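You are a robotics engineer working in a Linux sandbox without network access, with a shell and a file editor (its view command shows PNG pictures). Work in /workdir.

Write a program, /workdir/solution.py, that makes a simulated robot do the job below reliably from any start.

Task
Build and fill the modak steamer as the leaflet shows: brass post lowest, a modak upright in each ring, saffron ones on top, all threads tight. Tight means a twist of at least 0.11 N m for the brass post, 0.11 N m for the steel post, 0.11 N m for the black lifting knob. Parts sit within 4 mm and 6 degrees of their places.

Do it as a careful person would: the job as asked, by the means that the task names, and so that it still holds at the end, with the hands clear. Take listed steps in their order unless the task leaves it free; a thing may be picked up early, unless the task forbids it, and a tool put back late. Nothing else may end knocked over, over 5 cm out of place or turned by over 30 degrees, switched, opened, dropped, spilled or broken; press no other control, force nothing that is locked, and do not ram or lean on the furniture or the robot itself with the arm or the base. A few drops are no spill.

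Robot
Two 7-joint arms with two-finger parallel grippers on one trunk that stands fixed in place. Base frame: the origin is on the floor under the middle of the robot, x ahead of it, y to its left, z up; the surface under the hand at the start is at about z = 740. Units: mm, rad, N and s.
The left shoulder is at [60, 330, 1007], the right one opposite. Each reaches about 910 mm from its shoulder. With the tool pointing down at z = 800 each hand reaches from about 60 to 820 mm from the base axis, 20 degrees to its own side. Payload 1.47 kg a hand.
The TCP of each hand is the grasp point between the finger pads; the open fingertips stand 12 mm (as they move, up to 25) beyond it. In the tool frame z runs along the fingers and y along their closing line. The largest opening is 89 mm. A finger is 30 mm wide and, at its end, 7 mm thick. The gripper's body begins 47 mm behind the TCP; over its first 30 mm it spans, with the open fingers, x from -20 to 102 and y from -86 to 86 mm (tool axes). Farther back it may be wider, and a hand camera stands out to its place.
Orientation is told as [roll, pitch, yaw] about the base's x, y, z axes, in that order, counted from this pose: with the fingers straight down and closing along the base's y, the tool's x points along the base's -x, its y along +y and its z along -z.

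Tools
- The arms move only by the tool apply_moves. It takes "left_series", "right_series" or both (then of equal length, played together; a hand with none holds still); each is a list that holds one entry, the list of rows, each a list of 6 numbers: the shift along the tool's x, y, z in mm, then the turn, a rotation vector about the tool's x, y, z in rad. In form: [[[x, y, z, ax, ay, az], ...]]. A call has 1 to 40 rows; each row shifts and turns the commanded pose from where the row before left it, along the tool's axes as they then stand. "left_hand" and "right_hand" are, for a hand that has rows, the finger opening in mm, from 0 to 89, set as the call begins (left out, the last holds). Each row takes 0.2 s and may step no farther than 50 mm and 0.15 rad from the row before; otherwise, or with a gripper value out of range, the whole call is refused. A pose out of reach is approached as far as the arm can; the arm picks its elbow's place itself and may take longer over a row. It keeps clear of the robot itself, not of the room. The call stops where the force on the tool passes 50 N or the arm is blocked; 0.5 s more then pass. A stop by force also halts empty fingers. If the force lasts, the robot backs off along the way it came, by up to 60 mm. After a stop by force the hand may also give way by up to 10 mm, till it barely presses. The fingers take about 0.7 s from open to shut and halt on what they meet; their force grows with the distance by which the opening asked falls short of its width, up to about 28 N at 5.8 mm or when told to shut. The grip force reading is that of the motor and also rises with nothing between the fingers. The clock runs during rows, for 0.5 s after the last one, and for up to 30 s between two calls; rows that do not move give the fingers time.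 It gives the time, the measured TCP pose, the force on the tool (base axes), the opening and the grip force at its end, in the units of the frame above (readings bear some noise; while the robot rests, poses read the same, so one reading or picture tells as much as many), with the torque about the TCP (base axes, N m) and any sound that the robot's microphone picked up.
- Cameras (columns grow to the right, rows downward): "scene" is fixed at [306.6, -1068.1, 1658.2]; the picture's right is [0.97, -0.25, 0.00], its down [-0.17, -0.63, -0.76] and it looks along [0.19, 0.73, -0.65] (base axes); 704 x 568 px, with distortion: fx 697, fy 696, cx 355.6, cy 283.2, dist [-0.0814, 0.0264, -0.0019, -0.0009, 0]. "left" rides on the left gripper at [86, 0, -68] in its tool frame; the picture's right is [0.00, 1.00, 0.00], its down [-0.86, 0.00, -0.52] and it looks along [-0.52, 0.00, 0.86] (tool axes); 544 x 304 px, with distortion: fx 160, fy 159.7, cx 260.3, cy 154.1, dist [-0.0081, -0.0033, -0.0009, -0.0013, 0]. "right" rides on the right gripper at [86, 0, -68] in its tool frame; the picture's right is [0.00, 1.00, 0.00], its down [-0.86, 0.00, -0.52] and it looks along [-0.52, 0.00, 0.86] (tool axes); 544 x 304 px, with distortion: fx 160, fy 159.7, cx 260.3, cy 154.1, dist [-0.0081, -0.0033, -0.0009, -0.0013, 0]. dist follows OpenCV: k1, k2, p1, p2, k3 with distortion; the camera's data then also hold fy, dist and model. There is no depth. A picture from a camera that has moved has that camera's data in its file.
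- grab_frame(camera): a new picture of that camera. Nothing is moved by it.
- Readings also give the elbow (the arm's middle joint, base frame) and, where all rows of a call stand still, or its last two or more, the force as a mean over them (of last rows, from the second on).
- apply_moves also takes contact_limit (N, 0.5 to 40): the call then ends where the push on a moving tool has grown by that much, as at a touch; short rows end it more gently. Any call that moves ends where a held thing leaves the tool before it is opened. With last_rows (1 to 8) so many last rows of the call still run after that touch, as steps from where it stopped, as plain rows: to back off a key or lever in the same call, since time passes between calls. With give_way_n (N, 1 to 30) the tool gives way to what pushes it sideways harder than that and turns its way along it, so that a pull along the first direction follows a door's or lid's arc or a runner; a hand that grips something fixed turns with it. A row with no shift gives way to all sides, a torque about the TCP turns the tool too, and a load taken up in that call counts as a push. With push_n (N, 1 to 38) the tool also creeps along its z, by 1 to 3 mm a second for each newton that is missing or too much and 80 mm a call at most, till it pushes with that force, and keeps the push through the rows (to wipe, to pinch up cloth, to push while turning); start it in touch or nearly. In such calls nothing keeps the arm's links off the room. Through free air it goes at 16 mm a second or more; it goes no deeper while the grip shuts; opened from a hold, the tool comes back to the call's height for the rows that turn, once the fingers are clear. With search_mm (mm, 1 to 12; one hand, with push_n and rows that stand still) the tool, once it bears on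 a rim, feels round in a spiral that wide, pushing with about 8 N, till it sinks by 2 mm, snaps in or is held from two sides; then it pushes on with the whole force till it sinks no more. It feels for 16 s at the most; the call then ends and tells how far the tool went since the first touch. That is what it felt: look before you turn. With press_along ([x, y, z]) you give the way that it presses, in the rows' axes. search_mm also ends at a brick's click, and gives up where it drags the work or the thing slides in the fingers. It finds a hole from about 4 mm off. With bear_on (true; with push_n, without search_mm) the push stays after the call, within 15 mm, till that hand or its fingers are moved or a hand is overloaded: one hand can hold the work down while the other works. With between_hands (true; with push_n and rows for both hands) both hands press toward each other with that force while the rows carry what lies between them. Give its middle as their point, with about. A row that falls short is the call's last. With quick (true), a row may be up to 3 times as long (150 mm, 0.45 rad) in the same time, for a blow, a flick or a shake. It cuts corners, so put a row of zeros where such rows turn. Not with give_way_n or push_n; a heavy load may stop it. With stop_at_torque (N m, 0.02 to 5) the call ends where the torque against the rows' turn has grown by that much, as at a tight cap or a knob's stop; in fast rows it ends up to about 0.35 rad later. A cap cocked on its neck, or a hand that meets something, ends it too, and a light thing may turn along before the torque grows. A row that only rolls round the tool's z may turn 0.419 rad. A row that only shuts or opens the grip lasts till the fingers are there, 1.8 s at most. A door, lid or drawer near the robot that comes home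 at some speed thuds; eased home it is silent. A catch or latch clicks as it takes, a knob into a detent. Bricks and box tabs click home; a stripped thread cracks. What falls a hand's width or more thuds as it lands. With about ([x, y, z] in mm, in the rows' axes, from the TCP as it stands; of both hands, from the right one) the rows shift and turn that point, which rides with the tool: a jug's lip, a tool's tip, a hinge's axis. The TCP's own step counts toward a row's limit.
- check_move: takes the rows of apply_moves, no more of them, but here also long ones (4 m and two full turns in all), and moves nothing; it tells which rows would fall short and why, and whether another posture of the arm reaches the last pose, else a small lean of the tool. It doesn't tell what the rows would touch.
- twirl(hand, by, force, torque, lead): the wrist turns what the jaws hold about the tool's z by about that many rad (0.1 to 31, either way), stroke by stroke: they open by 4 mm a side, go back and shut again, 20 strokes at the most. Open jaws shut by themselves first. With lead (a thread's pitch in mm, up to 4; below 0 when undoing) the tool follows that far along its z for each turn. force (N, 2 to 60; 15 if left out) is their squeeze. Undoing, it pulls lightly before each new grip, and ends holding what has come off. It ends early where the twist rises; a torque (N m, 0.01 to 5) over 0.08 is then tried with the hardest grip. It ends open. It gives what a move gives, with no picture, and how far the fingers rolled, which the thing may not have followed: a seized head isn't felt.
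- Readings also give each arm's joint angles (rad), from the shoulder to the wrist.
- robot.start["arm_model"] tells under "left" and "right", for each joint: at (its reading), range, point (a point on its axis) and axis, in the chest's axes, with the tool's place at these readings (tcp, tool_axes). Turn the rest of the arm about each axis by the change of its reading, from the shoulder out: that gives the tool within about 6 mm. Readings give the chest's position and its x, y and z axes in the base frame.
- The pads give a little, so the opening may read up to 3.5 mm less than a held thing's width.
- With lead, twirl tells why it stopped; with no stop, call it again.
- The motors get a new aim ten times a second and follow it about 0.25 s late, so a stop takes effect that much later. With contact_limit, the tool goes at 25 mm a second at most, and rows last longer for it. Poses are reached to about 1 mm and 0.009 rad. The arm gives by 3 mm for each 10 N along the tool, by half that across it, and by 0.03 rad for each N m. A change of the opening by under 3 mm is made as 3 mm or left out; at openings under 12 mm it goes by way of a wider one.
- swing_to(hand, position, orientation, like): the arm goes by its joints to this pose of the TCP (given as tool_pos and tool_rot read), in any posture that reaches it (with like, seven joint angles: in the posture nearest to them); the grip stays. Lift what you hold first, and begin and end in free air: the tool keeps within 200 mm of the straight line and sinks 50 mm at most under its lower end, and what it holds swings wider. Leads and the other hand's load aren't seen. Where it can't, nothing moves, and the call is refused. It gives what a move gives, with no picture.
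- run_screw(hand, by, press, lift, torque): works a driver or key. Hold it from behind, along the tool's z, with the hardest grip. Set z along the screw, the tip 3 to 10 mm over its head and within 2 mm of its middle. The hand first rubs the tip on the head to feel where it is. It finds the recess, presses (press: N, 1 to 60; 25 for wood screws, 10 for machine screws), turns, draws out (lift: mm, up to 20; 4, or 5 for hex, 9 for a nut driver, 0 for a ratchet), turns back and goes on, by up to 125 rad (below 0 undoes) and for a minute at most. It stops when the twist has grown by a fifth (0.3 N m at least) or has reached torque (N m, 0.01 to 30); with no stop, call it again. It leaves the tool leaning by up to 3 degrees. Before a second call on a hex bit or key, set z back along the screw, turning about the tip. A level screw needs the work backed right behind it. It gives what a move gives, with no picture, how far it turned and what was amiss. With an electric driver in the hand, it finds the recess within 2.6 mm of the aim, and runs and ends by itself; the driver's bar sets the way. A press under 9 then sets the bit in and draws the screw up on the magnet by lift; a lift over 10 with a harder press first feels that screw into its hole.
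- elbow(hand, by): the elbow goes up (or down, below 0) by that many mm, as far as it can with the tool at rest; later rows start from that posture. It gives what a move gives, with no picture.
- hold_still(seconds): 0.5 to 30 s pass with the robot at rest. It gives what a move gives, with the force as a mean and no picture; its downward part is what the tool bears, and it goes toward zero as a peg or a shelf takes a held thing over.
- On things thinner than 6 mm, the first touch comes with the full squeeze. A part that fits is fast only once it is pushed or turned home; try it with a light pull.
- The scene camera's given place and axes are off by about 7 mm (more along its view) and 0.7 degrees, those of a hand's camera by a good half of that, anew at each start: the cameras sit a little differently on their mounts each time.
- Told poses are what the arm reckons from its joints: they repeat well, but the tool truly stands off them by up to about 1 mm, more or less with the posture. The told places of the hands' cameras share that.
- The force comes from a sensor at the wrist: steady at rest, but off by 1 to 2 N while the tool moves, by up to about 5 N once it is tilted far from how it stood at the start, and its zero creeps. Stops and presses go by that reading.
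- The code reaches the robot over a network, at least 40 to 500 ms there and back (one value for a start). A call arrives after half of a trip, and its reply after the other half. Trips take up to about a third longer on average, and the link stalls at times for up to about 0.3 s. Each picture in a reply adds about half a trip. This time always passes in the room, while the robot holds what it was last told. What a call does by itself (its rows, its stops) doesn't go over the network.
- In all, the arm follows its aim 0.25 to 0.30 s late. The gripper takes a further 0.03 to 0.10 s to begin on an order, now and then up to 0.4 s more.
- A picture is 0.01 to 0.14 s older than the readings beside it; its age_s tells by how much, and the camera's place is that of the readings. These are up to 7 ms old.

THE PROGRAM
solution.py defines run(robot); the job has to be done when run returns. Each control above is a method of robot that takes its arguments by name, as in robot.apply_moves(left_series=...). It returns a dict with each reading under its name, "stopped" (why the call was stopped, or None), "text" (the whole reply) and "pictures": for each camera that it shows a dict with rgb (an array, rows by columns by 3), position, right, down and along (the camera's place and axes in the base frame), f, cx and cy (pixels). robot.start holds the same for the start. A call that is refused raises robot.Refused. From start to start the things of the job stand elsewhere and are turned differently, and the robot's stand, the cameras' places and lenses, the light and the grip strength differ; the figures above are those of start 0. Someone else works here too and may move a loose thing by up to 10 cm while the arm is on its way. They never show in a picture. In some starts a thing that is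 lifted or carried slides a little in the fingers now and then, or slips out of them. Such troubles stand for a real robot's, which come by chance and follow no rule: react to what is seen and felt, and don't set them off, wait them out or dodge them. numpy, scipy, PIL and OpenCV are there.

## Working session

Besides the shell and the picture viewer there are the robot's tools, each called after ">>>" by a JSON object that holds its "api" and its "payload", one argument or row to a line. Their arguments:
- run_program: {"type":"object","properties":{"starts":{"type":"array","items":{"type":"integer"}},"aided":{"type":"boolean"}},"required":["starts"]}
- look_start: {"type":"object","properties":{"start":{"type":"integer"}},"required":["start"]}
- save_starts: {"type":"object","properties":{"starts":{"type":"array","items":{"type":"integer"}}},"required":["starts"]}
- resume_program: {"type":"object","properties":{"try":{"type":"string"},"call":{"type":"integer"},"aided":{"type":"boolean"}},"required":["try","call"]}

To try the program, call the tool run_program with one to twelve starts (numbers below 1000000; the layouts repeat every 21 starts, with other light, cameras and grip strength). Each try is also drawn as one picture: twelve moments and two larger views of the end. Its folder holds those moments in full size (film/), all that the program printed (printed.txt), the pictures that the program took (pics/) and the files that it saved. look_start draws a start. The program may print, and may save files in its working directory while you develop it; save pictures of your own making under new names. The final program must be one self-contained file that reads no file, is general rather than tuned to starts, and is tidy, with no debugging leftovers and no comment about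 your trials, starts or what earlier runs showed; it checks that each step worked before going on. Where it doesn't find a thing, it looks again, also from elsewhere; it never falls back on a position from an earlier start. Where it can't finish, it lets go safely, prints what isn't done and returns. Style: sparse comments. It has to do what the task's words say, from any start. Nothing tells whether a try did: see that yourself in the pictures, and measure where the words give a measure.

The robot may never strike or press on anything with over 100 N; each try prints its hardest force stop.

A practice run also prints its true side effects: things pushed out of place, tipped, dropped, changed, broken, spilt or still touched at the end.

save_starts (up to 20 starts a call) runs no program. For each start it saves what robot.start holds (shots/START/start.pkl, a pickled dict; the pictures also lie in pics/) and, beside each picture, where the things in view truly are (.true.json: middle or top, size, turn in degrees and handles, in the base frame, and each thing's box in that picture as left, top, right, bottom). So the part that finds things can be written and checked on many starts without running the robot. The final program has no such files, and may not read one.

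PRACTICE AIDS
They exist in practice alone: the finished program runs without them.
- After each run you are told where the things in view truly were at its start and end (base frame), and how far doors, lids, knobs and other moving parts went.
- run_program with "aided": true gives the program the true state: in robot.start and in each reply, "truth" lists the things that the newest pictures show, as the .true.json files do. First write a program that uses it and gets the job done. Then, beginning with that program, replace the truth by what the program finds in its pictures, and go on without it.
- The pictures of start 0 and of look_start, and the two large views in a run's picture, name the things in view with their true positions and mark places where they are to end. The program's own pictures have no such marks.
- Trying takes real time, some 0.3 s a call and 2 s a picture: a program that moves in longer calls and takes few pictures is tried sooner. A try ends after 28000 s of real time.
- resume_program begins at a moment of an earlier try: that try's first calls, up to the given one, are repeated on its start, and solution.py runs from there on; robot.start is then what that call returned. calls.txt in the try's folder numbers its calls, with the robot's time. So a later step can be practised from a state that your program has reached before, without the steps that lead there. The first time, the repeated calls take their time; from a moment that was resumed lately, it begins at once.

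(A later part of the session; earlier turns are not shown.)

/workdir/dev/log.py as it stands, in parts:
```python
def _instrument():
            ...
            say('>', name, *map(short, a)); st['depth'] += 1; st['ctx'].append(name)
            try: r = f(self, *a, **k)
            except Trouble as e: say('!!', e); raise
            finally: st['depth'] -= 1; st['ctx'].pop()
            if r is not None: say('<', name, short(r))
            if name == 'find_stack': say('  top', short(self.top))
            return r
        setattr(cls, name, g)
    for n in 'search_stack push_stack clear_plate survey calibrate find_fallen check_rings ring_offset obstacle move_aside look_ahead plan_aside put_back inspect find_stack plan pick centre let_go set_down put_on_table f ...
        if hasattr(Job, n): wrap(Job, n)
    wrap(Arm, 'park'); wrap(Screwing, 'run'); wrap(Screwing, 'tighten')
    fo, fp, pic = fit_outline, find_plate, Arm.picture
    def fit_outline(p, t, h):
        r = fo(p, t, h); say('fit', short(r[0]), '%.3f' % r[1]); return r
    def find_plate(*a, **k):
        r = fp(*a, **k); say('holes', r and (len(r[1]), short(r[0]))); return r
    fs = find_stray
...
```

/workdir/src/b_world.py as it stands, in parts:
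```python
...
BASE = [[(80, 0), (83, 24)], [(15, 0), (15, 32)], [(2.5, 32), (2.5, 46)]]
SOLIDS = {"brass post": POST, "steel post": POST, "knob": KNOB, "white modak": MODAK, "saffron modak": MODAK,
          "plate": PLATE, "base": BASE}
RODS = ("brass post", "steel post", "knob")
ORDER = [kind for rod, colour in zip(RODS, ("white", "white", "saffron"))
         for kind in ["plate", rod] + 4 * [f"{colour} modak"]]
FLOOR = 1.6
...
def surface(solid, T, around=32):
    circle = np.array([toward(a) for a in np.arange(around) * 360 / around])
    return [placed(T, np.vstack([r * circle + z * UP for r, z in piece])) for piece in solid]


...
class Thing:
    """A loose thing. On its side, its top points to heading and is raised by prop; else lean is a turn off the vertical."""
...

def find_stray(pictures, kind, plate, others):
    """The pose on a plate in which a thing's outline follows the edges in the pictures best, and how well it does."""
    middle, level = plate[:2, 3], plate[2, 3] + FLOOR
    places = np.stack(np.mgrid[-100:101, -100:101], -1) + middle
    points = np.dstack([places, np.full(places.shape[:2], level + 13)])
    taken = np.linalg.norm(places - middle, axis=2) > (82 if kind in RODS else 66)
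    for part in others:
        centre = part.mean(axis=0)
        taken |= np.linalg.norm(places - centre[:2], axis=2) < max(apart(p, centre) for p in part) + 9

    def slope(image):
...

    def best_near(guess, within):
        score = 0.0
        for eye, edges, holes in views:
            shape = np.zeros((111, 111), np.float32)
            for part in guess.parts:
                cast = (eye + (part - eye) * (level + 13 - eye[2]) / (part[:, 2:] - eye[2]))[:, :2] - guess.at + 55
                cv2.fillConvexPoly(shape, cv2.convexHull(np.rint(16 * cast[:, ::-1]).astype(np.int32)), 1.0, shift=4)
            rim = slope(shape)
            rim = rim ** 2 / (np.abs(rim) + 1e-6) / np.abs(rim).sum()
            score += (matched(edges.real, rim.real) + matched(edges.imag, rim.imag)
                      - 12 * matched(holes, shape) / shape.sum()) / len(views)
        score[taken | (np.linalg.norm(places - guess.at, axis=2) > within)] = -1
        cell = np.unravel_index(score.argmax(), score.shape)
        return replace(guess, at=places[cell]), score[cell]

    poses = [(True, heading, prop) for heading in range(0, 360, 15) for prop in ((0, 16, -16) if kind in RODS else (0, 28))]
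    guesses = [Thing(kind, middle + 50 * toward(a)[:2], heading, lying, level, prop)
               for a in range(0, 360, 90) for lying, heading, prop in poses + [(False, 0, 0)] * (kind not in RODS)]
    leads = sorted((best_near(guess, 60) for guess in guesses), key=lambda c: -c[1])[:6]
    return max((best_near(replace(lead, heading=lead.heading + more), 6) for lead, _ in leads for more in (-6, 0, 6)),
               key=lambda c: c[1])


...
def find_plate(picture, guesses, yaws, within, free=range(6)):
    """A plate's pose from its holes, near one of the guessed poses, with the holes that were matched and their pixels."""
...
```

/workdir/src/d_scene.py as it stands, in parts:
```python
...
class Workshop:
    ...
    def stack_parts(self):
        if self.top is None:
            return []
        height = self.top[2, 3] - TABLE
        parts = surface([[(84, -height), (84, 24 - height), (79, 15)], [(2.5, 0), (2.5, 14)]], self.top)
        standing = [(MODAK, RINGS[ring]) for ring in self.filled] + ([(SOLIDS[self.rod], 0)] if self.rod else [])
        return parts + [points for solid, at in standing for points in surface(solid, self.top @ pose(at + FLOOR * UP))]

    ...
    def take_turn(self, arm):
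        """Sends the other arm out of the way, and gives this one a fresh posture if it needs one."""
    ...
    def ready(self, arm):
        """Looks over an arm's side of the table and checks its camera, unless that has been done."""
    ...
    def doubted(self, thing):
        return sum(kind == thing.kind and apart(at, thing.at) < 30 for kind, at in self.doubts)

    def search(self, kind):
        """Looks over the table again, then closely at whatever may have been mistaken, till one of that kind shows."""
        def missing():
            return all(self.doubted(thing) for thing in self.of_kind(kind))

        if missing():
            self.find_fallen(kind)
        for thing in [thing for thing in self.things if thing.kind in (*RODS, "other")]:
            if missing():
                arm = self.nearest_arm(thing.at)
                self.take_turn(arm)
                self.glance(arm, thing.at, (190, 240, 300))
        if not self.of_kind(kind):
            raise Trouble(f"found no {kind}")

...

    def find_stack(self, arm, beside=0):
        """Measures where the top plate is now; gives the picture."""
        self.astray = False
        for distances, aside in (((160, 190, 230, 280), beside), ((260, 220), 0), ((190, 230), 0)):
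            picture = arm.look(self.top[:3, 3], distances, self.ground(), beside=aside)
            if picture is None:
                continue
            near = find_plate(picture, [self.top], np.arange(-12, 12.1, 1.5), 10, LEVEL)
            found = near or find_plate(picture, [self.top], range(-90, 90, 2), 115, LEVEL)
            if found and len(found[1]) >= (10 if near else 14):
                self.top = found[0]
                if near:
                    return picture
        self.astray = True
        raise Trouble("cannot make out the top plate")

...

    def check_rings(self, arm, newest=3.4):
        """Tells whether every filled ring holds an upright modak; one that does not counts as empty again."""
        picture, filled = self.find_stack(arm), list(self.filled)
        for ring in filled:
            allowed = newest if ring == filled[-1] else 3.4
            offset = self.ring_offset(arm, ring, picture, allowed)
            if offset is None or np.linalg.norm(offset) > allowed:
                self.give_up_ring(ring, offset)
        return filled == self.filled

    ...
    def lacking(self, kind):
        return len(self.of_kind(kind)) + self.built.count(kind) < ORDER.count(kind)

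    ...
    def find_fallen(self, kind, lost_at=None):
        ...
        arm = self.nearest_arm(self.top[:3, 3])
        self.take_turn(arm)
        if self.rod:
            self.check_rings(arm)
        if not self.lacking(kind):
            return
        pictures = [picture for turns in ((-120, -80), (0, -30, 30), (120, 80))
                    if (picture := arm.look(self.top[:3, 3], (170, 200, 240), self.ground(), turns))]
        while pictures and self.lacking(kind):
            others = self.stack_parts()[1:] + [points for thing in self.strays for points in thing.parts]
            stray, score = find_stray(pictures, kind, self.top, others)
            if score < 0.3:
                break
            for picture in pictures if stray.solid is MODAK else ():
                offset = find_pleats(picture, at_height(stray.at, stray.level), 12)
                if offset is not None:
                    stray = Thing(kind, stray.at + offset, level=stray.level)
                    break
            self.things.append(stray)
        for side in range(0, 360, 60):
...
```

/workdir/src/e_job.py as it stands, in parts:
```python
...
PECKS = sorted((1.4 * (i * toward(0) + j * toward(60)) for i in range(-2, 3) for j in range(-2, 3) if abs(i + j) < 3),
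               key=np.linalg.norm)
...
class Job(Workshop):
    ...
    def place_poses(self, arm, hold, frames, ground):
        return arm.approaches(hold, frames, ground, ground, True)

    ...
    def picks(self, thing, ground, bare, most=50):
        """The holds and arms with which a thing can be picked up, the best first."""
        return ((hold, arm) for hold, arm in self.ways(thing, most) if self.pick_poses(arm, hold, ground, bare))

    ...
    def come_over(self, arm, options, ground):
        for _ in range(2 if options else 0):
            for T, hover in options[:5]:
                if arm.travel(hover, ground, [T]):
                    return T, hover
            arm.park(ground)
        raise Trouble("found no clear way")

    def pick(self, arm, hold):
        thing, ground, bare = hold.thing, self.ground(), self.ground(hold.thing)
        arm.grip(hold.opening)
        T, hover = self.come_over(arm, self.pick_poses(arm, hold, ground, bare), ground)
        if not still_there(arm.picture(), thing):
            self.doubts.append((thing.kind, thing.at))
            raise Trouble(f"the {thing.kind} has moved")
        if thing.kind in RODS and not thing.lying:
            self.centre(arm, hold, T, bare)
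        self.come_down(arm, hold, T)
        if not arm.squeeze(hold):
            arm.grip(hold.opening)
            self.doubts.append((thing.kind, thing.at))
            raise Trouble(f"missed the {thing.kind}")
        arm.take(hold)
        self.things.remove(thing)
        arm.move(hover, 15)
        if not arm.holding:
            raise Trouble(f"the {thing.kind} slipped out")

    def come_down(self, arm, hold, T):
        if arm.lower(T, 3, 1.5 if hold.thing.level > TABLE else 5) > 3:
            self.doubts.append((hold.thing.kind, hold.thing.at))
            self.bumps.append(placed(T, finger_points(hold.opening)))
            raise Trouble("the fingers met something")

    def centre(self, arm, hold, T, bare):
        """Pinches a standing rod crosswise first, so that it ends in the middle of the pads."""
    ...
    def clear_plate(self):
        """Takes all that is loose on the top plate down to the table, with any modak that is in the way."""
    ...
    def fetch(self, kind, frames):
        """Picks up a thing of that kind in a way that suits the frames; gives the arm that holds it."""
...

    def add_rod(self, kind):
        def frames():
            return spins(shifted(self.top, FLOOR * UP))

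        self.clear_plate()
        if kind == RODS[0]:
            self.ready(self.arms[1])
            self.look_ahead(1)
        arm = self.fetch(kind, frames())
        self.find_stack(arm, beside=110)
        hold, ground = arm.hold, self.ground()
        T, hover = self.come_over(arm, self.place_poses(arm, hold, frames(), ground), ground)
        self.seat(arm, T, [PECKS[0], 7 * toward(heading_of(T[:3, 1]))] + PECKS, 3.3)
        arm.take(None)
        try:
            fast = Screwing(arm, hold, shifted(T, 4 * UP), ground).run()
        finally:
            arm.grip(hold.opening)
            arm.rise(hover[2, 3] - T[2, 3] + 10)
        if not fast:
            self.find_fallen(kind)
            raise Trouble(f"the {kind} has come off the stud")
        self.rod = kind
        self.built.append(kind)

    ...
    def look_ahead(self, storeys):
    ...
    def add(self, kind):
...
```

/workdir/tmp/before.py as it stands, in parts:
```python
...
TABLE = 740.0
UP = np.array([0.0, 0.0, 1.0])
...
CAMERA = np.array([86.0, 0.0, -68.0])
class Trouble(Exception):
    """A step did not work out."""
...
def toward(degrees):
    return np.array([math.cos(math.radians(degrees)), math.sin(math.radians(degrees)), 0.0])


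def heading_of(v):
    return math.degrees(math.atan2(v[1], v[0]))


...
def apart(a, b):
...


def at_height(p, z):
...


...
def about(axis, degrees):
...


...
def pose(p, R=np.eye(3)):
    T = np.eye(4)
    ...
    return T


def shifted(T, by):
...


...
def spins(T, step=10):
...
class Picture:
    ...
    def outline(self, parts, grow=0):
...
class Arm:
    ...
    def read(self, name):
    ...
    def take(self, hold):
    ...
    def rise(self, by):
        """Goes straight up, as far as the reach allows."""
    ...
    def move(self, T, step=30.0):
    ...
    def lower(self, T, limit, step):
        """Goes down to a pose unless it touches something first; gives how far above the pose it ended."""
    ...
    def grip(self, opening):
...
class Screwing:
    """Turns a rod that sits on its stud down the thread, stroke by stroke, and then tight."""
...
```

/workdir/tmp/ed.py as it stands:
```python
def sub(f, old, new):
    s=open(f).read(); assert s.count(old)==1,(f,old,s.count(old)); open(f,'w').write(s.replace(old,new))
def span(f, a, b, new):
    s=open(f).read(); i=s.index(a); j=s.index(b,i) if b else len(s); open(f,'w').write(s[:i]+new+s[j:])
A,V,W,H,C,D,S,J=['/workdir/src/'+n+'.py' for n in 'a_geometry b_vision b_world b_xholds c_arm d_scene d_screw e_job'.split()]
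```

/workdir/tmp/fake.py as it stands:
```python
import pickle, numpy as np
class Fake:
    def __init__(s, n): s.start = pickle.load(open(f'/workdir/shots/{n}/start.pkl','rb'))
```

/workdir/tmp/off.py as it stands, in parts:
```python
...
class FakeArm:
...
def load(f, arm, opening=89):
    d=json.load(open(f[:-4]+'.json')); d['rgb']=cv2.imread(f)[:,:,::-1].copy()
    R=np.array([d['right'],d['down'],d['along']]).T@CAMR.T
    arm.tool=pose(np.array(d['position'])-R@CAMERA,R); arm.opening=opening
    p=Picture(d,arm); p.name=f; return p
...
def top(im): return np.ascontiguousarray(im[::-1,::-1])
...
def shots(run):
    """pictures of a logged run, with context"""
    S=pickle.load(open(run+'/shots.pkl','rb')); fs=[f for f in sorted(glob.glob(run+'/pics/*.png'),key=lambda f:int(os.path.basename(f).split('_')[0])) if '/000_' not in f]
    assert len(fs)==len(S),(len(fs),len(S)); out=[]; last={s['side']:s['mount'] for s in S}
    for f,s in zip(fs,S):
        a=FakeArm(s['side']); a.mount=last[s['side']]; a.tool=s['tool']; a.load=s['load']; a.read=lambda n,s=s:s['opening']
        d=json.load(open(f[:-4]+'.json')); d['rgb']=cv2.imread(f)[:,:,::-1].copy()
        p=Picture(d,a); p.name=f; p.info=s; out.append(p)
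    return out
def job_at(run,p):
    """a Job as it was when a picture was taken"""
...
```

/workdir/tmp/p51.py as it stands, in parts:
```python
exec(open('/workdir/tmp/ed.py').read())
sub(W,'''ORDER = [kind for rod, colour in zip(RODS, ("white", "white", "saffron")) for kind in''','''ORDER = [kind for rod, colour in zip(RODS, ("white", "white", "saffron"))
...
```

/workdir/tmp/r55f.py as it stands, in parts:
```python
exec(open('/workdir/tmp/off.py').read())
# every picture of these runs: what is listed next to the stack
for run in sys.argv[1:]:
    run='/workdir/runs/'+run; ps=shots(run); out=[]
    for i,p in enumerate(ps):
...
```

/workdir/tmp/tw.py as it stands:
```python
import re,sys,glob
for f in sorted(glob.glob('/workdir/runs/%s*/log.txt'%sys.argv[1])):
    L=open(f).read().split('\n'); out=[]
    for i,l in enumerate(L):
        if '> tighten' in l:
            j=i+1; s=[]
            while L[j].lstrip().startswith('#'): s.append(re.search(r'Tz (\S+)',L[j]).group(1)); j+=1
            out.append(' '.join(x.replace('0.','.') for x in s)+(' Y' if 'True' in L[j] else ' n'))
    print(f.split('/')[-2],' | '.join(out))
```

View /workdir/tmp/o.png

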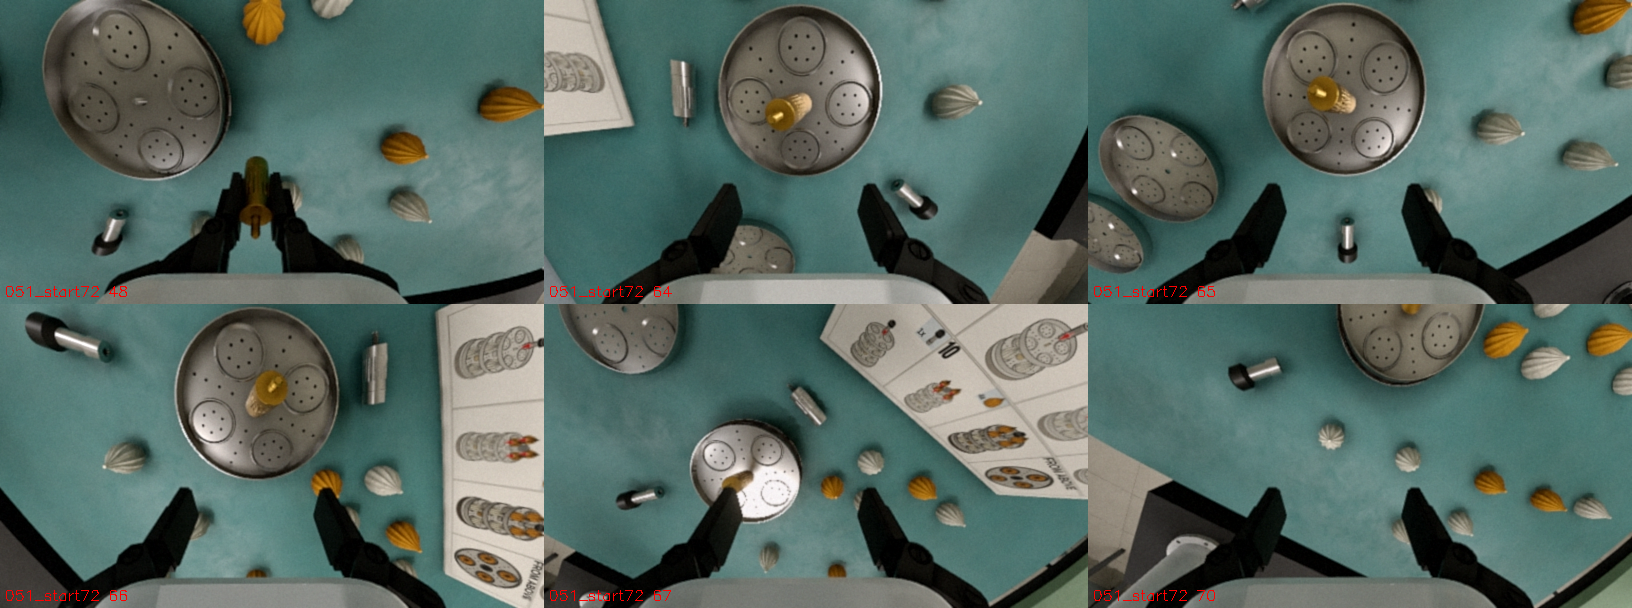

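```bash
cd /workdir; cat > tmp/p52.py <<'E'
exec(open('/workdir/tmp/ed.py').read())
sub(W,'''    def best_near(guess, within):
        score = 0.0''','''    def best_near(guess, within, barred=taken):
        score = 0.0''')
sub(W,'''        score[taken | (np''','''        score[barred | (np''')
sub(W,'''    return max((best_near(replace(lead, heading=lead.heading + more), 6) for lead, _ in leads for more in (-6, 0, 6)),
               key=lambda c: c[1])
''','''    found = [best_near(replace(lead, heading=lead.heading + more), 6) for lead, _ in leads for more in (-6, 0, 6)]
    # A rod may also have been caught by the stud.
    found += [best_near(Thing(kind, middle, level=level + 6, lean=tuple(math.radians(tilt) * toward(a))), 4, False)
              for tilt, step in ((0, 360), (5, 45), (10, 24), (15, 15), (20, 12)) if kind in RODS
              for a in range(0, 360, step)]
    globals()['FOUND'] = found
    return max(found, key=lambda c: c[1])
''')
E
python3 tmp/p52.py; cat > tmp/r72.py <<'E'
exec(open('/workdir/tmp/off.py').read())
def report(tag,ps,kind,top,others):
    t=time.time(); find_stray(ps,kind,top,others); a=max((c for c in FOUND if c[0].lying),key=lambda c:c[1]); b=max((c for c in FOUND if not c[0].lying),key=lambda c:c[1])
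    l=np.array(b[0].lean); print(tag,kind[:5],'lying %.2f  stud %.2f tilt %.0f dir %.0f off'%(a[1],b[1],math.degrees(np.linalg.norm(l)),heading_of(l)-90),b[0].at-top[:2,3],'%.0fs'%(time.time()-t),flush=True); return b[0]
if sys.argv[1]=='72':
    fs=[f for f in sorted(glob.glob('/workdir/runs/051_start72/pics/*.png'),key=lambda f:int(os.path.basename(f).split('_')[0])) if '/000_' not in f]
    trip=[i for i in range(len(fs)-2) if all(apart(json.load(open(f[:-4]+'.json'))['position'],(630,245))<22 and 935<json.load(open(f[:-4]+'.json'))['position'][2]<950 for f in fs[i:i+3])]; print(trip); ims=[]
    for i in trip:
        ps=[];top=None
        for f in fs[i:i+3]:
            a=FakeArm('left'); a.load=None; a.read=lambda n:89; p=load(f,a)
            F=find_plate(p,[pose([630,245,772+dz]) for dz in range(-9,10,3)],range(-45,135,2),40)[0]
            if top is None: top=pose(at_height(F[:3,3],772),about(UP,heading_of(F[:3,0])))
            a.mount=np.linalg.inv(p.told)@top@np.linalg.inv(F)@p.told; ps.append(p)
        b=report(i+1,ps,'brass post',top,surface([[(2.5,0),(2.5,14)]],top))
        for p in ps:
            im=p.rgb[...,::-1].copy(); cv2.drawContours(im,cv2.findContours(p.outline(b.parts).astype(np.uint8),0,1)[0],-1,(0,0,255),1); ims.append(cv2.resize(im[30:170,190:330],None,fx=2,fy=2))
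    cv2.imwrite('/workdir/tmp/o.png',np.hstack(ims[:6]))
else:
  for run in sorted(glob.glob('/workdir/runs/'+sys.argv[1])):
    if not os.path.exists(run+'/shots.pkl'): continue
    try: S=pickle.load(open(run+'/shots.pkl','rb'))
    except Exception: continue
    idx=[i for i in range(len(S)-2) if all(s['ctx'][-1:]==['find_fallen'] and s['top'] is not None and isinstance(s['above'],tuple) and s['above'][0] is None and apart(s['tool'][:3,3]+s['tool'][:3,:3]@CAMERA,s['top'][:3,3])<60 for s in S[i:i+3])]
    if not idx and len(sys.argv)<3: continue
    ps=shots(run)
    for i in idx[:2]:
        j=job_at(run,ps[i]); report(run[-11:]+' %d fallen'%(i+1),ps[i:i+3],ORDER[len(j.built)] if ORDER[len(j.built)] in RODS else 'knob',j.top,j.stack_parts()[1:])
    if len(sys.argv)>2:
        seen=set()
        for i,p in enumerate(ps):
            s=p.info
            if s['ctx'][-2:]==['check_rings','find_stack'] and len(s['above'][1])==1 and s['above'][0] not in seen:
                seen.add(s['above'][0]); j=job_at(run,ps[i+1]); j.filled=s['above'][1]; k=s['above'][0]; j.rod=None
                report(run[-11:]+' %d upright'%(i+1),[p],k,j.top,j.stack_parts()[1:])
E
export OMP_NUM_THREADS=1; (timeout 500 python3 tmp/r72.py '0[345]*' > tmp/m1.txt 2>&1 &); python3 tmp/r72.py 72; timeout 400 python3 tmp/r72.py '050_start6[3-8]' u; sleep 5; cat tmp/m1.txt
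```

```text
[63, 102, 143]
64 brass lying 0.28  stud 0.38 tilt 15 dir 30 off [-2. -1.] 9s
103 brass lying 0.29  stud 0.36 tilt 15 dir 30 off [-2. -1.] 9s
144 brass lying 0.40  stud 0.51 tilt 20 dir -30 off [-1.  1.] 10s
050_start63 50 upright brass lying 0.32  stud 0.49 tilt 0 dir -90 off [ 0. -2.] 3s
050_start63 107 upright steel lying 0.31  stud 0.32 tilt 5 dir 0 off [-4.  0.] 3s
050_start63 167 upright knob lying 0.27  stud 0.68 tilt 0 dir -90 off [-1. -1.] 3s
050_start64 53 upright brass lying 0.27  stud 0.47 tilt 0 dir -90 off [0. 3.] 3s
050_start64 85 upright steel lying 0.32  stud 0.30 tilt 5 dir 90 off [ 0. -4.] 3s
050_start64 122 upright knob lying 0.28  stud 0.65 tilt 0 dir -90 off [ 0. -2.] 3s
050_start65 50 upright brass lying 0.46  stud 0.49 tilt 0 dir -90 off [-1.  2.] 3s
050_start65 83 upright steel lying 0.31  stud 0.25 tilt 5 dir -45 off [-3.  1.] 3s
050_start65 155 upright knob lying 0.32  stud 0.78 tilt 0 dir -90 off [1. 0.] 3s
050_start66 47 upright brass lying 0.28  stud 0.47 tilt 0 dir -90 off [0. 1.] 3s
050_start66 82 upright steel lying 0.25  stud 0.31 tilt 0 dir -90 off [ 3. -1.] 3s
050_start66 152 upright knob lying 0.33  stud 0.77 tilt 0 dir -90 off [-1. -1.] 3s
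050_start67 48 upright brass lying 0.37  stud 0.42 tilt 0 dir -90 off [-1.  0.] 3s
050_start67 81 upright steel lying 0.32  stud 0.19 tilt 0 dir -90 off [-3. -2.] 3s
050_start67 115 upright knob lying 0.33  stud 0.70 tilt 0 dir -90 off [ 2. -1.] 3s
050_start68 48 upright brass lying 0.29  stud 0.49 tilt 0 dir -90 off [-3.  1.] 3s
050_start68 83 upright steel lying 0.29  stud 0.31 tilt 0 dir -90 off [4. 0.] 3s
050_start68 120 upright knob lying 0.26  stud 0.52 tilt 0 dir -90 off [1. 1.] 3s
/030_start3 238 fallen knob lying 0.43  stud 0.27 tilt 0 dir -90 off [2. 0.] 9s
/030_start3 277 fallen knob lying 0.41  stud 0.34 tilt 0 dir -90 off [ 2. -2.] 9s
/030_start8 65 fallen knob lying 0.49  stud 0.20 tilt 0 dir -90 off [1. 0.] 10s
/030_start8 86 fallen knob lying 0.49  stud 0.19 tilt 0 dir -90 off [0. 1.] 9s
032_start18 118 fallen brass lying 0.26  stud 0.09 tilt 5 dir 0 off [-1.  3.] 9s
032_start18 138 fallen brass lying 0.27  stud 0.09 tilt 5 dir -90 off [-1. -2.] 9s
032_start20 146 fallen brass lying 0.29  stud 0.12 tilt 5 dir -90 off [-1. -2.] 9s
032_start20 166 fallen brass lying 0.29  stud 0.13 tilt 5 dir 0 off [2. 1.] 9s
```

View /workdir/tmp/o.png

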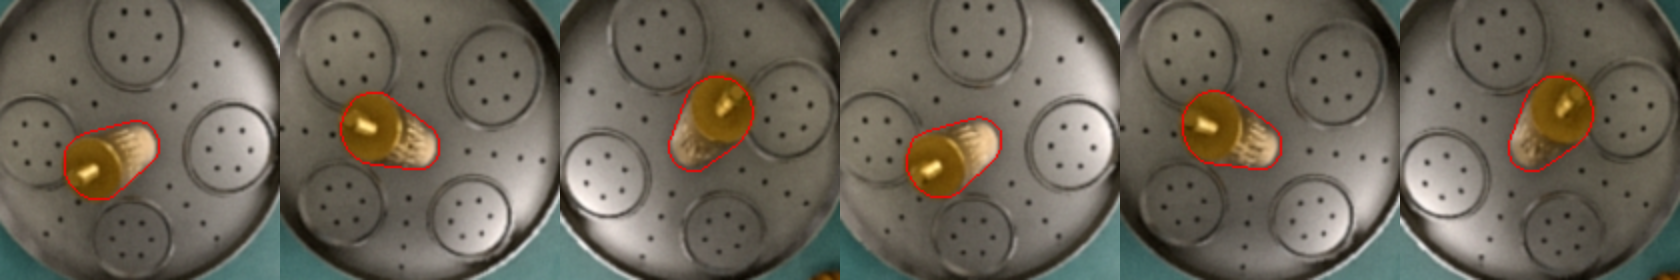

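```bash
cd /workdir; cp src_final/b_world.py src/b_world.py; cat > tmp/p53.py <<'E'
exec(open('/workdir/tmp/ed.py').read())
sub(W,'''def find_stray(pictures, kind, plate, others):
    """The pose on a plate in which a thing's outline follows the edges in the pictures best, and how well it does."""
''','''def find_stray(pictures, kind, plate, others, on_stud=None):
    """The pose on a plate in which a thing's outline follows the edges in the pictures best, and how well it does.

    With on_stud, poses in which the stud has caught the thing are tried too, and favoured by that much.
    """
''')
sub(W,'''    def best_near(guess, within):
        score = 0.0''','''    def best_near(guess, within, barred=taken, score=0.0):''')
sub(W,'''        score[taken | (np''','''        score[barred | (np''')
sub(W,'''    return max((best_near(replace(lead, heading=lead.heading + more), 6) for lead, _ in leads for more in (-6, 0, 6)),
               key=lambda c: c[1])
''','''    found = [best_near(replace(lead, heading=lead.heading + more), 6) for lead, _ in leads for more in (-6, 0, 6)]
    if on_stud is not None:
        leans = [math.radians(tilt) * toward(a) for tilt, step in ((0, 360), (5, 45), (10, 24), (15, 15), (20, 12))
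                 for a in range(0, 360, step)]
        found += [best_near(Thing(kind, middle, level=level + 6, lean=tuple(lean)), 4, False, on_stud) for lean in leans]
    return max(found, key=lambda c: c[1])
''')
sub(D,'''        while pictures and self.lacking(kind):
            others = self.stack_parts()[1:] + [points for thing in self.strays for points in thing.parts]
            stray, score = find_stray(pictures, kind, self.top, others)
''','''        # Seen from above, a rod on the stud shows little outline, and it is in the way of all else.
        on_stud = 0.15 * (not self.doubted(Thing(kind, self.top[:2, 3]))) if kind in RODS and not self.rod else None
        while pictures and self.lacking(kind):
            others = self.stack_parts()[1:] + [points for thing in self.strays for points in thing.parts]
            stray, score = find_stray(pictures, kind, self.top, others, on_stud)
''')
sub(J,'''    def pick(self, arm, hold):
        thing, ground''','''    def take_hold(self, arm, hold):
        """Shuts the fingers on a thing; gives the tool's pose and the one above it."""
        thing, ground''')
sub(J,'''        if thing.kind in RODS and not thing.lying:
            self.centre(''','''        if thing.kind in RODS and not thing.lying and thing.level == TABLE:
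            self.centre(''')
sub(J,'''        arm.take(hold)
        self.things.remove(thing)
        arm.move(hover, 15)
        if not arm.holding:
            raise Trouble(f"the {thing.kind} slipped out")
''','''        self.things.remove(thing)
        return T, hover

    def pick(self, arm, hold):
        _, hover = self.take_hold(arm, hold)
        arm.take(hold)
        arm.move(hover, 15)
        if not arm.holding:
            raise Trouble(f"the {hold.thing.kind} slipped out")
''')
span(J,'''    def add_rod(self, kind):''','''        finally:
            arm.grip(hold.opening)''','''    def bring_rod(self, kind):
        """Sets a rod on the stud; gives the arm, its hold, its pose for the screwing and the one above that."""
        def frames():
            return spins(shifted(self.top, FLOOR * UP))

        self.clear_plate()
        if kind == RODS[0]:
            self.look_ahead(1)
        arm = self.fetch(kind, frames())
        self.find_stack(arm, beside=110)
        hold, ground = arm.hold, self.ground()
        T, hover = self.come_over(arm, self.place_poses(arm, hold, frames(), ground), ground)
        self.seat(arm, T, [PECKS[0], 7 * toward(heading_of(T[:3, 1]))] + PECKS, 3.3)
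        arm.take(None)
        return arm, hold, shifted(T, 4 * UP), hover

    def regrip(self, rod):
        """Takes hold of a rod that has slipped onto the stud; gives what bring_rod gives."""
        rod.lean, rod.level = (0.0, 0.0, 0.0), self.top[2, 3] + FLOOR + 4
        for hold, arm in self.picks(rod, self.ground(), self.ground(rod), 16):
            self.take_turn(arm)
            self.find_stack(arm)
            rod.at = self.top[:2, 3]
            return arm, hold, *self.take_hold(arm, hold)
        raise Trouble(f"cannot get at the {rod.kind}")

    def add_rod(self, kind):
        self.ready(self.arms[1])
        self.search(kind)
        caught = [rod for rod in self.strays if rod.kind == kind and not rod.lying and np.linalg.norm(rod.lean) < 0.1]
        arm, hold, T, hover = self.regrip(caught[0]) if caught else self.bring_rod(kind)
        try:
            fast = Screwing(arm, hold, T, self.ground()).run()
''')
sub(J,"arm.rise(hover[2, 3] - T[2, 3] + 10)","arm.rise(hover[2, 3] - T[2, 3] + 14)")
E
python3 tmp/p53.py; sed -n '/def add_rod/,/def add_modak/p' src/e_job.py; sed -i "s/'search_stack push_stack/'regrip search_stack push_stack/" dev/log.py
cat > dev/e23.py <<'E'


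def _inject():
    seat, done = Job.seat, set()
    def seat2(self, arm, T, offsets, sink):
        kind = arm.hold.thing.kind
        if kind in RODS and kind not in done and self.top[1, 3] < 235:
            done.add(kind)
            high = (RODS.index(kind) + (self.top[1, 3] > 0)) % 2
            if high: arm.lower(shifted(T, 22 * UP + [1.5, 1, 0]), 3, 5)
            else: seat(self, arm, T, offsets, sink)
            arm.grip(arm.hold.width + 6)
            arm.hold.width += 30
            raise Trouble('test release %s' % ('high' if high else 'low'))
        return seat(self, arm, T, offsets, sink)
    Job.seat = seat2


_inject()
E
./build.sh dev/e23.py dev/log.py; OMP_NUM_THREADS=1 python3 tmp/mock.py 100 9 4 | cut -c1-220
```

```text
    def add_rod(self, kind):
        self.ready(self.arms[1])
        self.search(kind)
        caught = [rod for rod in self.strays if rod.kind == kind and not rod.lying and np.linalg.norm(rod.lean) < 0.1]
        arm, hold, T, hover = self.regrip(caught[0]) if caught else self.bring_rod(kind)
        try:
            fast = Screwing(arm, hold, T, self.ground()).run()
        finally:
            arm.grip(hold.opening)
            arm.rise(hover[2, 3] - T[2, 3] + 14)
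        if not fast:
            self.find_fallen(kind)
            raise Trouble(f"the {kind} has come off the stud")
        self.rod = kind
        self.built.append(kind)

    def add_modak(self, kind):
9 109 Lpl0|Lbr_0 Rbr_42 Lbr0|L0|L0|L0|L0|Lpl0|Lst_22 Lst_42 Lst0|L22|L0|L8|R22|Lpl0|Rkn_36 Lkn0|L8|L0|L0|L22 | calls 360 pics 83 rows 3189 30s
4 104 Lpl0|Rbr_0 Rbr_42 Lbr0|L0|L0|L0|R0|[ahead Lkn_29 ] Lpl0|Rst_42 Lst0|L8|R8|R15|R15|Lpl0|Lkn_36 Lkn0|L8|L0|L8|L0 | calls 357 pics 82 rows 2952 23s
```

```bash
cd /workdir && ls && cat build.sh && cat dev/e23.py && diff <(cat src_final/*.py) <(cat src/*.py)
```

```text
__pycache__
build.sh
dev
pics
runs
shots
solution.py
src
src_024
src_027
src_031
src_033
src_042
src_046
src_final
start0
tmp
#!/bin/bash
cd /workdir && cat src/*.py "$@" > solution.py && python3 -m py_compile solution.py


def _inject():
    seat, done = Job.seat, set()
    def seat2(self, arm, T, offsets, sink):
        kind = arm.hold.thing.kind
        if kind in RODS and kind not in done and self.top[1, 3] < 235:
            done.add(kind)
            high = (RODS.index(kind) + (self.top[1, 3] > 0)) % 2
            if high: arm.lower(shifted(T, 22 * UP + [1.5, 1, 0]), 3, 5)
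            else: seat(self, arm, T, offsets, sink)
            arm.grip(arm.hold.width + 6)
            arm.hold.width += 30
            raise Trouble('test release %s' % ('high' if high else 'low'))
        return seat(self, arm, T, offsets, sink)
    Job.seat = seat2


_inject()
460,461c460,464
< def find_stray(pictures, kind, plate, others):
<     """The pose on a plate in which a thing's outline follows the edges in the pictures best, and how well it does."""
---
> def find_stray(pictures, kind, plate, others, on_stud=None):
>     """The pose on a plate in which a thing's outline follows the edges in the pictures best, and how well it does.
> 
>     With on_stud, poses in which the stud has caught the thing are tried too, and favoured by that much.
>     """
488,489c491
<     def best_near(guess, within):
<         score = 0.0
---
>     def best_near(guess, within, barred=taken, score=0.0):
499c501
<         score[taken | (np.linalg.norm(places - guess.at, axis=2) > within)] = -1
---
>         score[barred | (np.linalg.norm(places - guess.at, axis=2) > within)] = -1
507,508c509,514
<     return max((best_near(replace(lead, heading=lead.heading + more), 6) for lead, _ in leads for more in (-6, 0, 6)),
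<                key=lambda c: c[1])
---
>     found = [best_near(replace(lead, heading=lead.heading + more), 6) for lead, _ in leads for more in (-6, 0, 6)]
>     if on_stud is not None:
>         leans = [math.radians(tilt) * toward(a) for tilt, step in ((0, 360), (5, 45), (10, 24), (15, 15), (20, 12))
>                  for a in range(0, 360, step)]
>         found += [best_near(Thing(kind, middle, level=level + 6, lean=tuple(lean)), 4, False, on_stud) for lean in leans]
>     return max(found, key=lambda c: c[1])
1351a1358,1359
>         # Seen from above, a rod on the stud shows little outline, and it is in the way of all else.
>         on_stud = 0.15 * (not self.doubted(Thing(kind, self.top[:2, 3]))) if kind in RODS and not self.rod else None
1354c1362
<             stray, score = find_stray(pictures, kind, self.top, others)
---
>             stray, score = find_stray(pictures, kind, self.top, others, on_stud)
1608c1616,1617
<     def pick(self, arm, hold):
---
>     def take_hold(self, arm, hold):
>         """Shuts the fingers on a thing; gives the tool's pose and the one above it."""
1615c1624
<         if thing.kind in RODS and not thing.lying:
---
>         if thing.kind in RODS and not thing.lying and thing.level == TABLE:
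1622d1630
<         arm.take(hold)
1623a1632,1636
>         return T, hover
> 
>     def pick(self, arm, hold):
>         _, hover = self.take_hold(arm, hold)
>         arm.take(hold)
1626c1639
<             raise Trouble(f"the {thing.kind} slipped out")
---
>             raise Trouble(f"the {hold.thing.kind} slipped out")
1815c1828,1829
<     def add_rod(self, kind):
---
>     def bring_rod(self, kind):
>         """Sets a rod on the stud; gives the arm, its hold, its pose for the screwing and the one above that."""
1821d1834
<             self.ready(self.arms[1])
1828a1842,1858
>         return arm, hold, shifted(T, 4 * UP), hover
> 
>     def regrip(self, rod):
>         """Takes hold of a rod that has slipped onto the stud; gives what bring_rod gives."""
>         rod.lean, rod.level = (0.0, 0.0, 0.0), self.top[2, 3] + FLOOR + 4
>         for hold, arm in self.picks(rod, self.ground(), self.ground(rod), 16):
>             self.take_turn(arm)
>             self.find_stack(arm)
>             rod.at = self.top[:2, 3]
>             return arm, hold, *self.take_hold(arm, hold)
>         raise Trouble(f"cannot get at the {rod.kind}")
> 
>     def add_rod(self, kind):
>         self.ready(self.arms[1])
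>         self.search(kind)
>         caught = [rod for rod in self.strays if rod.kind == kind and not rod.lying and np.linalg.norm(rod.lean) < 0.1]
>         arm, hold, T, hover = self.regrip(caught[0]) if caught else self.bring_rod(kind)
1830c1860
<             fast = Screwing(arm, hold, shifted(T, 4 * UP), ground).run()
---
>             fast = Screwing(arm, hold, T, self.ground()).run()
1833c1863
<             arm.rise(hover[2, 3] - T[2, 3] + 10)
---
>             arm.rise(hover[2, 3] - T[2, 3] + 14)
```

>>> {"api": "run_program", "payload": {
  "starts": [72,63,67]
}}

```text
start 72: the program ran to its end; ended at 1618 s after 775 calls; force stops 0; side effects: none; picture: runs/052_start72/film.png
truly, at the start (base frame, mm): steamer base middle [620.0, 250.0, 763.0], turned -90.0 degrees; steamer plate middle [371.0, 397.0, 747.0], turned 49.0 degrees; white modak middle [439.0, 241.0, 761.0], turned 105.0 degrees; white modak middle [604.0, -244.0, 761.0], turned -174.0 degrees; white modak middle [692.0, 56.0, 761.0], turned 86.0 degrees; white modak middle [364.0, 31.0, 761.0], turned -54.0 degrees; steamer plate middle [703.0, 697.0, 747.0], turned -12.0 degrees; white modak middle [751.0, 105.0, 761.0], turned -180.0 degrees; white modak middle [773.0, -89.0, 761.0], turned 36.0 degrees; white modak middle [438.0, -50.0, 761.0], turned -90.0 degrees; white modak middle [478.0, 117.0, 761.0], turned -57.0 degrees; steamer plate middle [700.0, 503.0, 747.0], turned -1.0 degrees; saffron modak middle [526.0, -28.0, 761.0], turned -162.0 degrees; saffron modak middle [677.0, 123.0, 761.0], turned 150.0 degrees; saffron modak middle [563.0, -148.0, 761.0], turned -64.0 degrees; saffron modak middle [775.0, -2.0, 761.0], turned 129.0 degrees
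truly, at the end (base frame, mm): steamer base middle [623.0, 250.0, 763.0], turned -93.0 degrees; steamer plate middle [623.0, 250.0, 840.0], turned -5.0 degrees; white modak middle [675.0, 251.0, 796.0], turned 113.0 degrees; white modak middle [674.0, 246.0, 857.0], turned -135.0 degrees; white modak middle [629.0, 300.0, 857.0], turned -157.0 degrees; white modak middle [574.0, 254.0, 796.0], turned -101.0 degrees; steamer plate middle [622.0, 250.0, 901.0], turned 174.0 degrees; white modak middle [618.0, 201.0, 857.0], turned 112.0 degrees; white modak middle [573.0, 256.0, 857.0], turned 30.0 degrees; white modak middle [621.0, 200.0, 796.0], turned -118.0 degrees; steamer plate middle [623.0, 251.0, 779.0], turned -3.0 degrees; saffron modak middle [617.0, 200.0, 918.0], turned 139.0 degrees; saffron modak middle [674.0, 244.0, 918.0], turned -110.0 degrees; saffron modak middle [628.0, 300.0, 918.0], turned 64.0 degrees; saffron modak middle [573.0, 256.0, 918.0], turned 151.0 degrees; brass post middle [623.0, 250.0, 811.0], turned -122.0 degrees
plate: the plate has moved
wmodak: SLIP
the steamer is built and filled
calls 775 pics 160 t 1617.6

start 63: the program ran to its end; ended at 1991 s after 964 calls; force stops 0; side effects: none; picture: runs/052_start63/film.png
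truly, at the start (base frame, mm): steamer base middle [620.0, -50.0, 763.0], turned -90.0 degrees; steamer plate middle [507.0, 173.0, 747.0], turned -123.0 degrees; white modak middle [519.0, -171.0, 761.0], turned -167.0 degrees; white modak middle [734.0, -297.0, 761.0], turned -178.0 degrees; white modak middle [564.0, -367.0, 761.0], turned 107.0 degrees; white modak middle [611.0, -184.0, 761.0], turned 165.0 degrees; steamer plate middle [696.0, 435.0, 747.0], turned -34.0 degrees; white modak middle [745.0, -29.0, 761.0], turned 79.0 degrees; white modak middle [509.0, -440.0, 761.0], turned -174.0 degrees; white modak middle [812.0, -293.0, 761.0], turned -104.0 degrees; white modak middle [781.0, -218.0, 761.0], turned 0.0 degrees; steamer plate middle [760.0, 190.0, 747.0], turned -65.0 degrees; saffron modak middle [455.0, -246.0, 761.0], turned 47.0 degrees; saffron modak middle [420.0, -364.0, 761.0], turned -63.0 degrees; saffron modak middle [689.0, -449.0, 761.0], turned -5.0 degrees; saffron modak middle [449.0, -12.0, 761.0], turned -53.0 degrees
truly, at the end (base frame, mm): steamer base middle [627.0, -49.0, 763.0], turned -92.0 degrees; steamer plate middle [626.0, -48.0, 779.0], turned -92.0 degrees; white modak middle [578.0, -47.0, 796.0], turned 170.0 degrees; white modak middle [633.0, -1.0, 857.0], turned -97.0 degrees; white modak middle [676.0, -54.0, 857.0], turned 105.0 degrees; white modak middle [626.0, -99.0, 796.0], turned -152.0 degrees; steamer plate middle [626.0, -49.0, 840.0], turned -5.0 degrees; white modak middle [676.0, -50.0, 796.0], turned 53.0 degrees; white modak middle [630.0, 1.0, 796.0], turned -76.0 degrees; white modak middle [577.0, -42.0, 857.0], turned -112.0 degrees; white modak middle [624.0, -99.0, 857.0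], turned 74.0 degrees; steamer plate middle [626.0, -48.0, 901.0], turned -100.0 degrees; saffron modak middle [636.0, 0.0, 918.0], turned 114.0 degrees; saffron modak middle [676.0, -60.0, 918.0], turned -68.0 degrees; saffron modak middle [578.0, -40.0, 918.0], turned -5.0 degrees; saffron modak middle [617.0, -99.0, 918.0], turned -13.0 degrees
brass post: test release low
wmodak: a modak does not stand in the middle of its ring
steel post: test release high
knob: test release low
smodak: a modak does not stand in the middle of its ring
the steamer is built and filled
calls 964 pics 214 t 1991.2

start 67: the program ran to its end; ended at 2075 s after 916 calls; force stops 0; side effects: none; picture: runs/052_start67/film.png
truly, at the start (base frame, mm): steamer base middle [629.0, 101.0, 763.0], turned -91.0 degrees; steamer plate middle [541.0, 329.0, 747.0], turned -86.0 degrees; white modak middle [646.0, -109.0, 761.0], turned -165.0 degrees; white modak middle [796.0, -79.0, 761.0], turned 76.0 degrees; white modak middle [397.0, -130.0, 761.0], turned -74.0 degrees; white modak middle [558.0, -79.0, 761.0], turned -132.0 degrees; steamer plate middle [681.0, 586.0, 747.0], turned 132.0 degrees; white modak middle [439.0, 195.0, 761.0], turned -70.0 degrees; white modak middle [733.0, -149.0, 761.0], turned 2.0 degrees; white modak middle [645.0, -209.0, 761.0], turned -128.0 degrees; white modak middle [733.0, -64.0, 761.0], turned -178.0 degrees; steamer plate middle [770.0, 327.0, 747.0], turned -35.0 degrees; saffron modak middle [482.0, -27.0, 761.0], turned 30.0 degrees; saffron modak middle [404.0, 36.0, 761.0], turned -59.0 degrees; saffron modak middle [556.0, -197.0, 761.0], turned 120.0 degrees; saffron modak middle [474.0, -258.0,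 761.0], turned -51.0 degrees
truly, at the end (base frame, mm): steamer base middle [633.0, 97.0, 763.0], turned -97.0 degrees; steamer plate middle [634.0, 97.0, 779.0], turned 174.0 degrees; white modak middle [682.0, 93.0, 857.0], turned -110.0 degrees; white modak middle [583.0, 97.0, 857.0], turned 54.0 degrees; white modak middle [684.0, 90.0, 796.0], turned -25.0 degrees; white modak middle [629.0, 46.0, 796.0], turned 172.0 degrees; steamer plate middle [633.0, 97.0, 840.0], turned -3.0 degrees; white modak middle [639.0, 145.0, 796.0], turned -145.0 degrees; white modak middle [635.0, 147.0, 857.0], turned 72.0 degrees; white modak middle [585.0, 100.0, 796.0], turned -145.0 degrees; white modak middle [632.0, 46.0, 857.0], turned -121.0 degrees; steamer plate middle [634.0, 97.0, 901.0], turned -171.0 degrees; saffron modak middle [641.0, 46.0, 918.0], turned -10.0 degrees; saffron modak middle [625.0, 145.0, 918.0], turned -99.0 degrees; saffron modak middle [584.0, 86.0, 918.0], turned 115.0 degrees; saffron modak middle [685.0, 105.0, 918.0], turned 24.0 degrees
brass post: test release high
steel post: the steel post did not go over the stud
wmodak: a modak does not stand in the middle of its ring
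knob: test release high
smodak: a modak does not stand in the middle of its ring
the steamer is built and filled
calls 916 pics 182 t 2075.0
```

```bash
cd /workdir && ls runs | tail -5 && ls runs/052_start72 && python3 tmp/tw.py 052 2>&1 | tail -30
```

```text
051_start83
051_start88
052_start63
052_start67
052_start72
calls.txt
film
film.png
log.txt
pics
printed.txt
scenery.npz
shots.pkl
solution.py
052_start63 .16 .18 .24 Y | .13 .15 .16 .22 .2 Y | .05 .08 .09 .1 .11 .12 .14 .23 .19 Y
052_start67 .25 .29 .22 Y | .24 .2 .27 Y | .2 .24 .26 Y
052_start72 .15 .22 .24 Y | .11 .14 .19 .17 .2 .19 Y | .13 .12 .13 .13 .18 .18 Y
```

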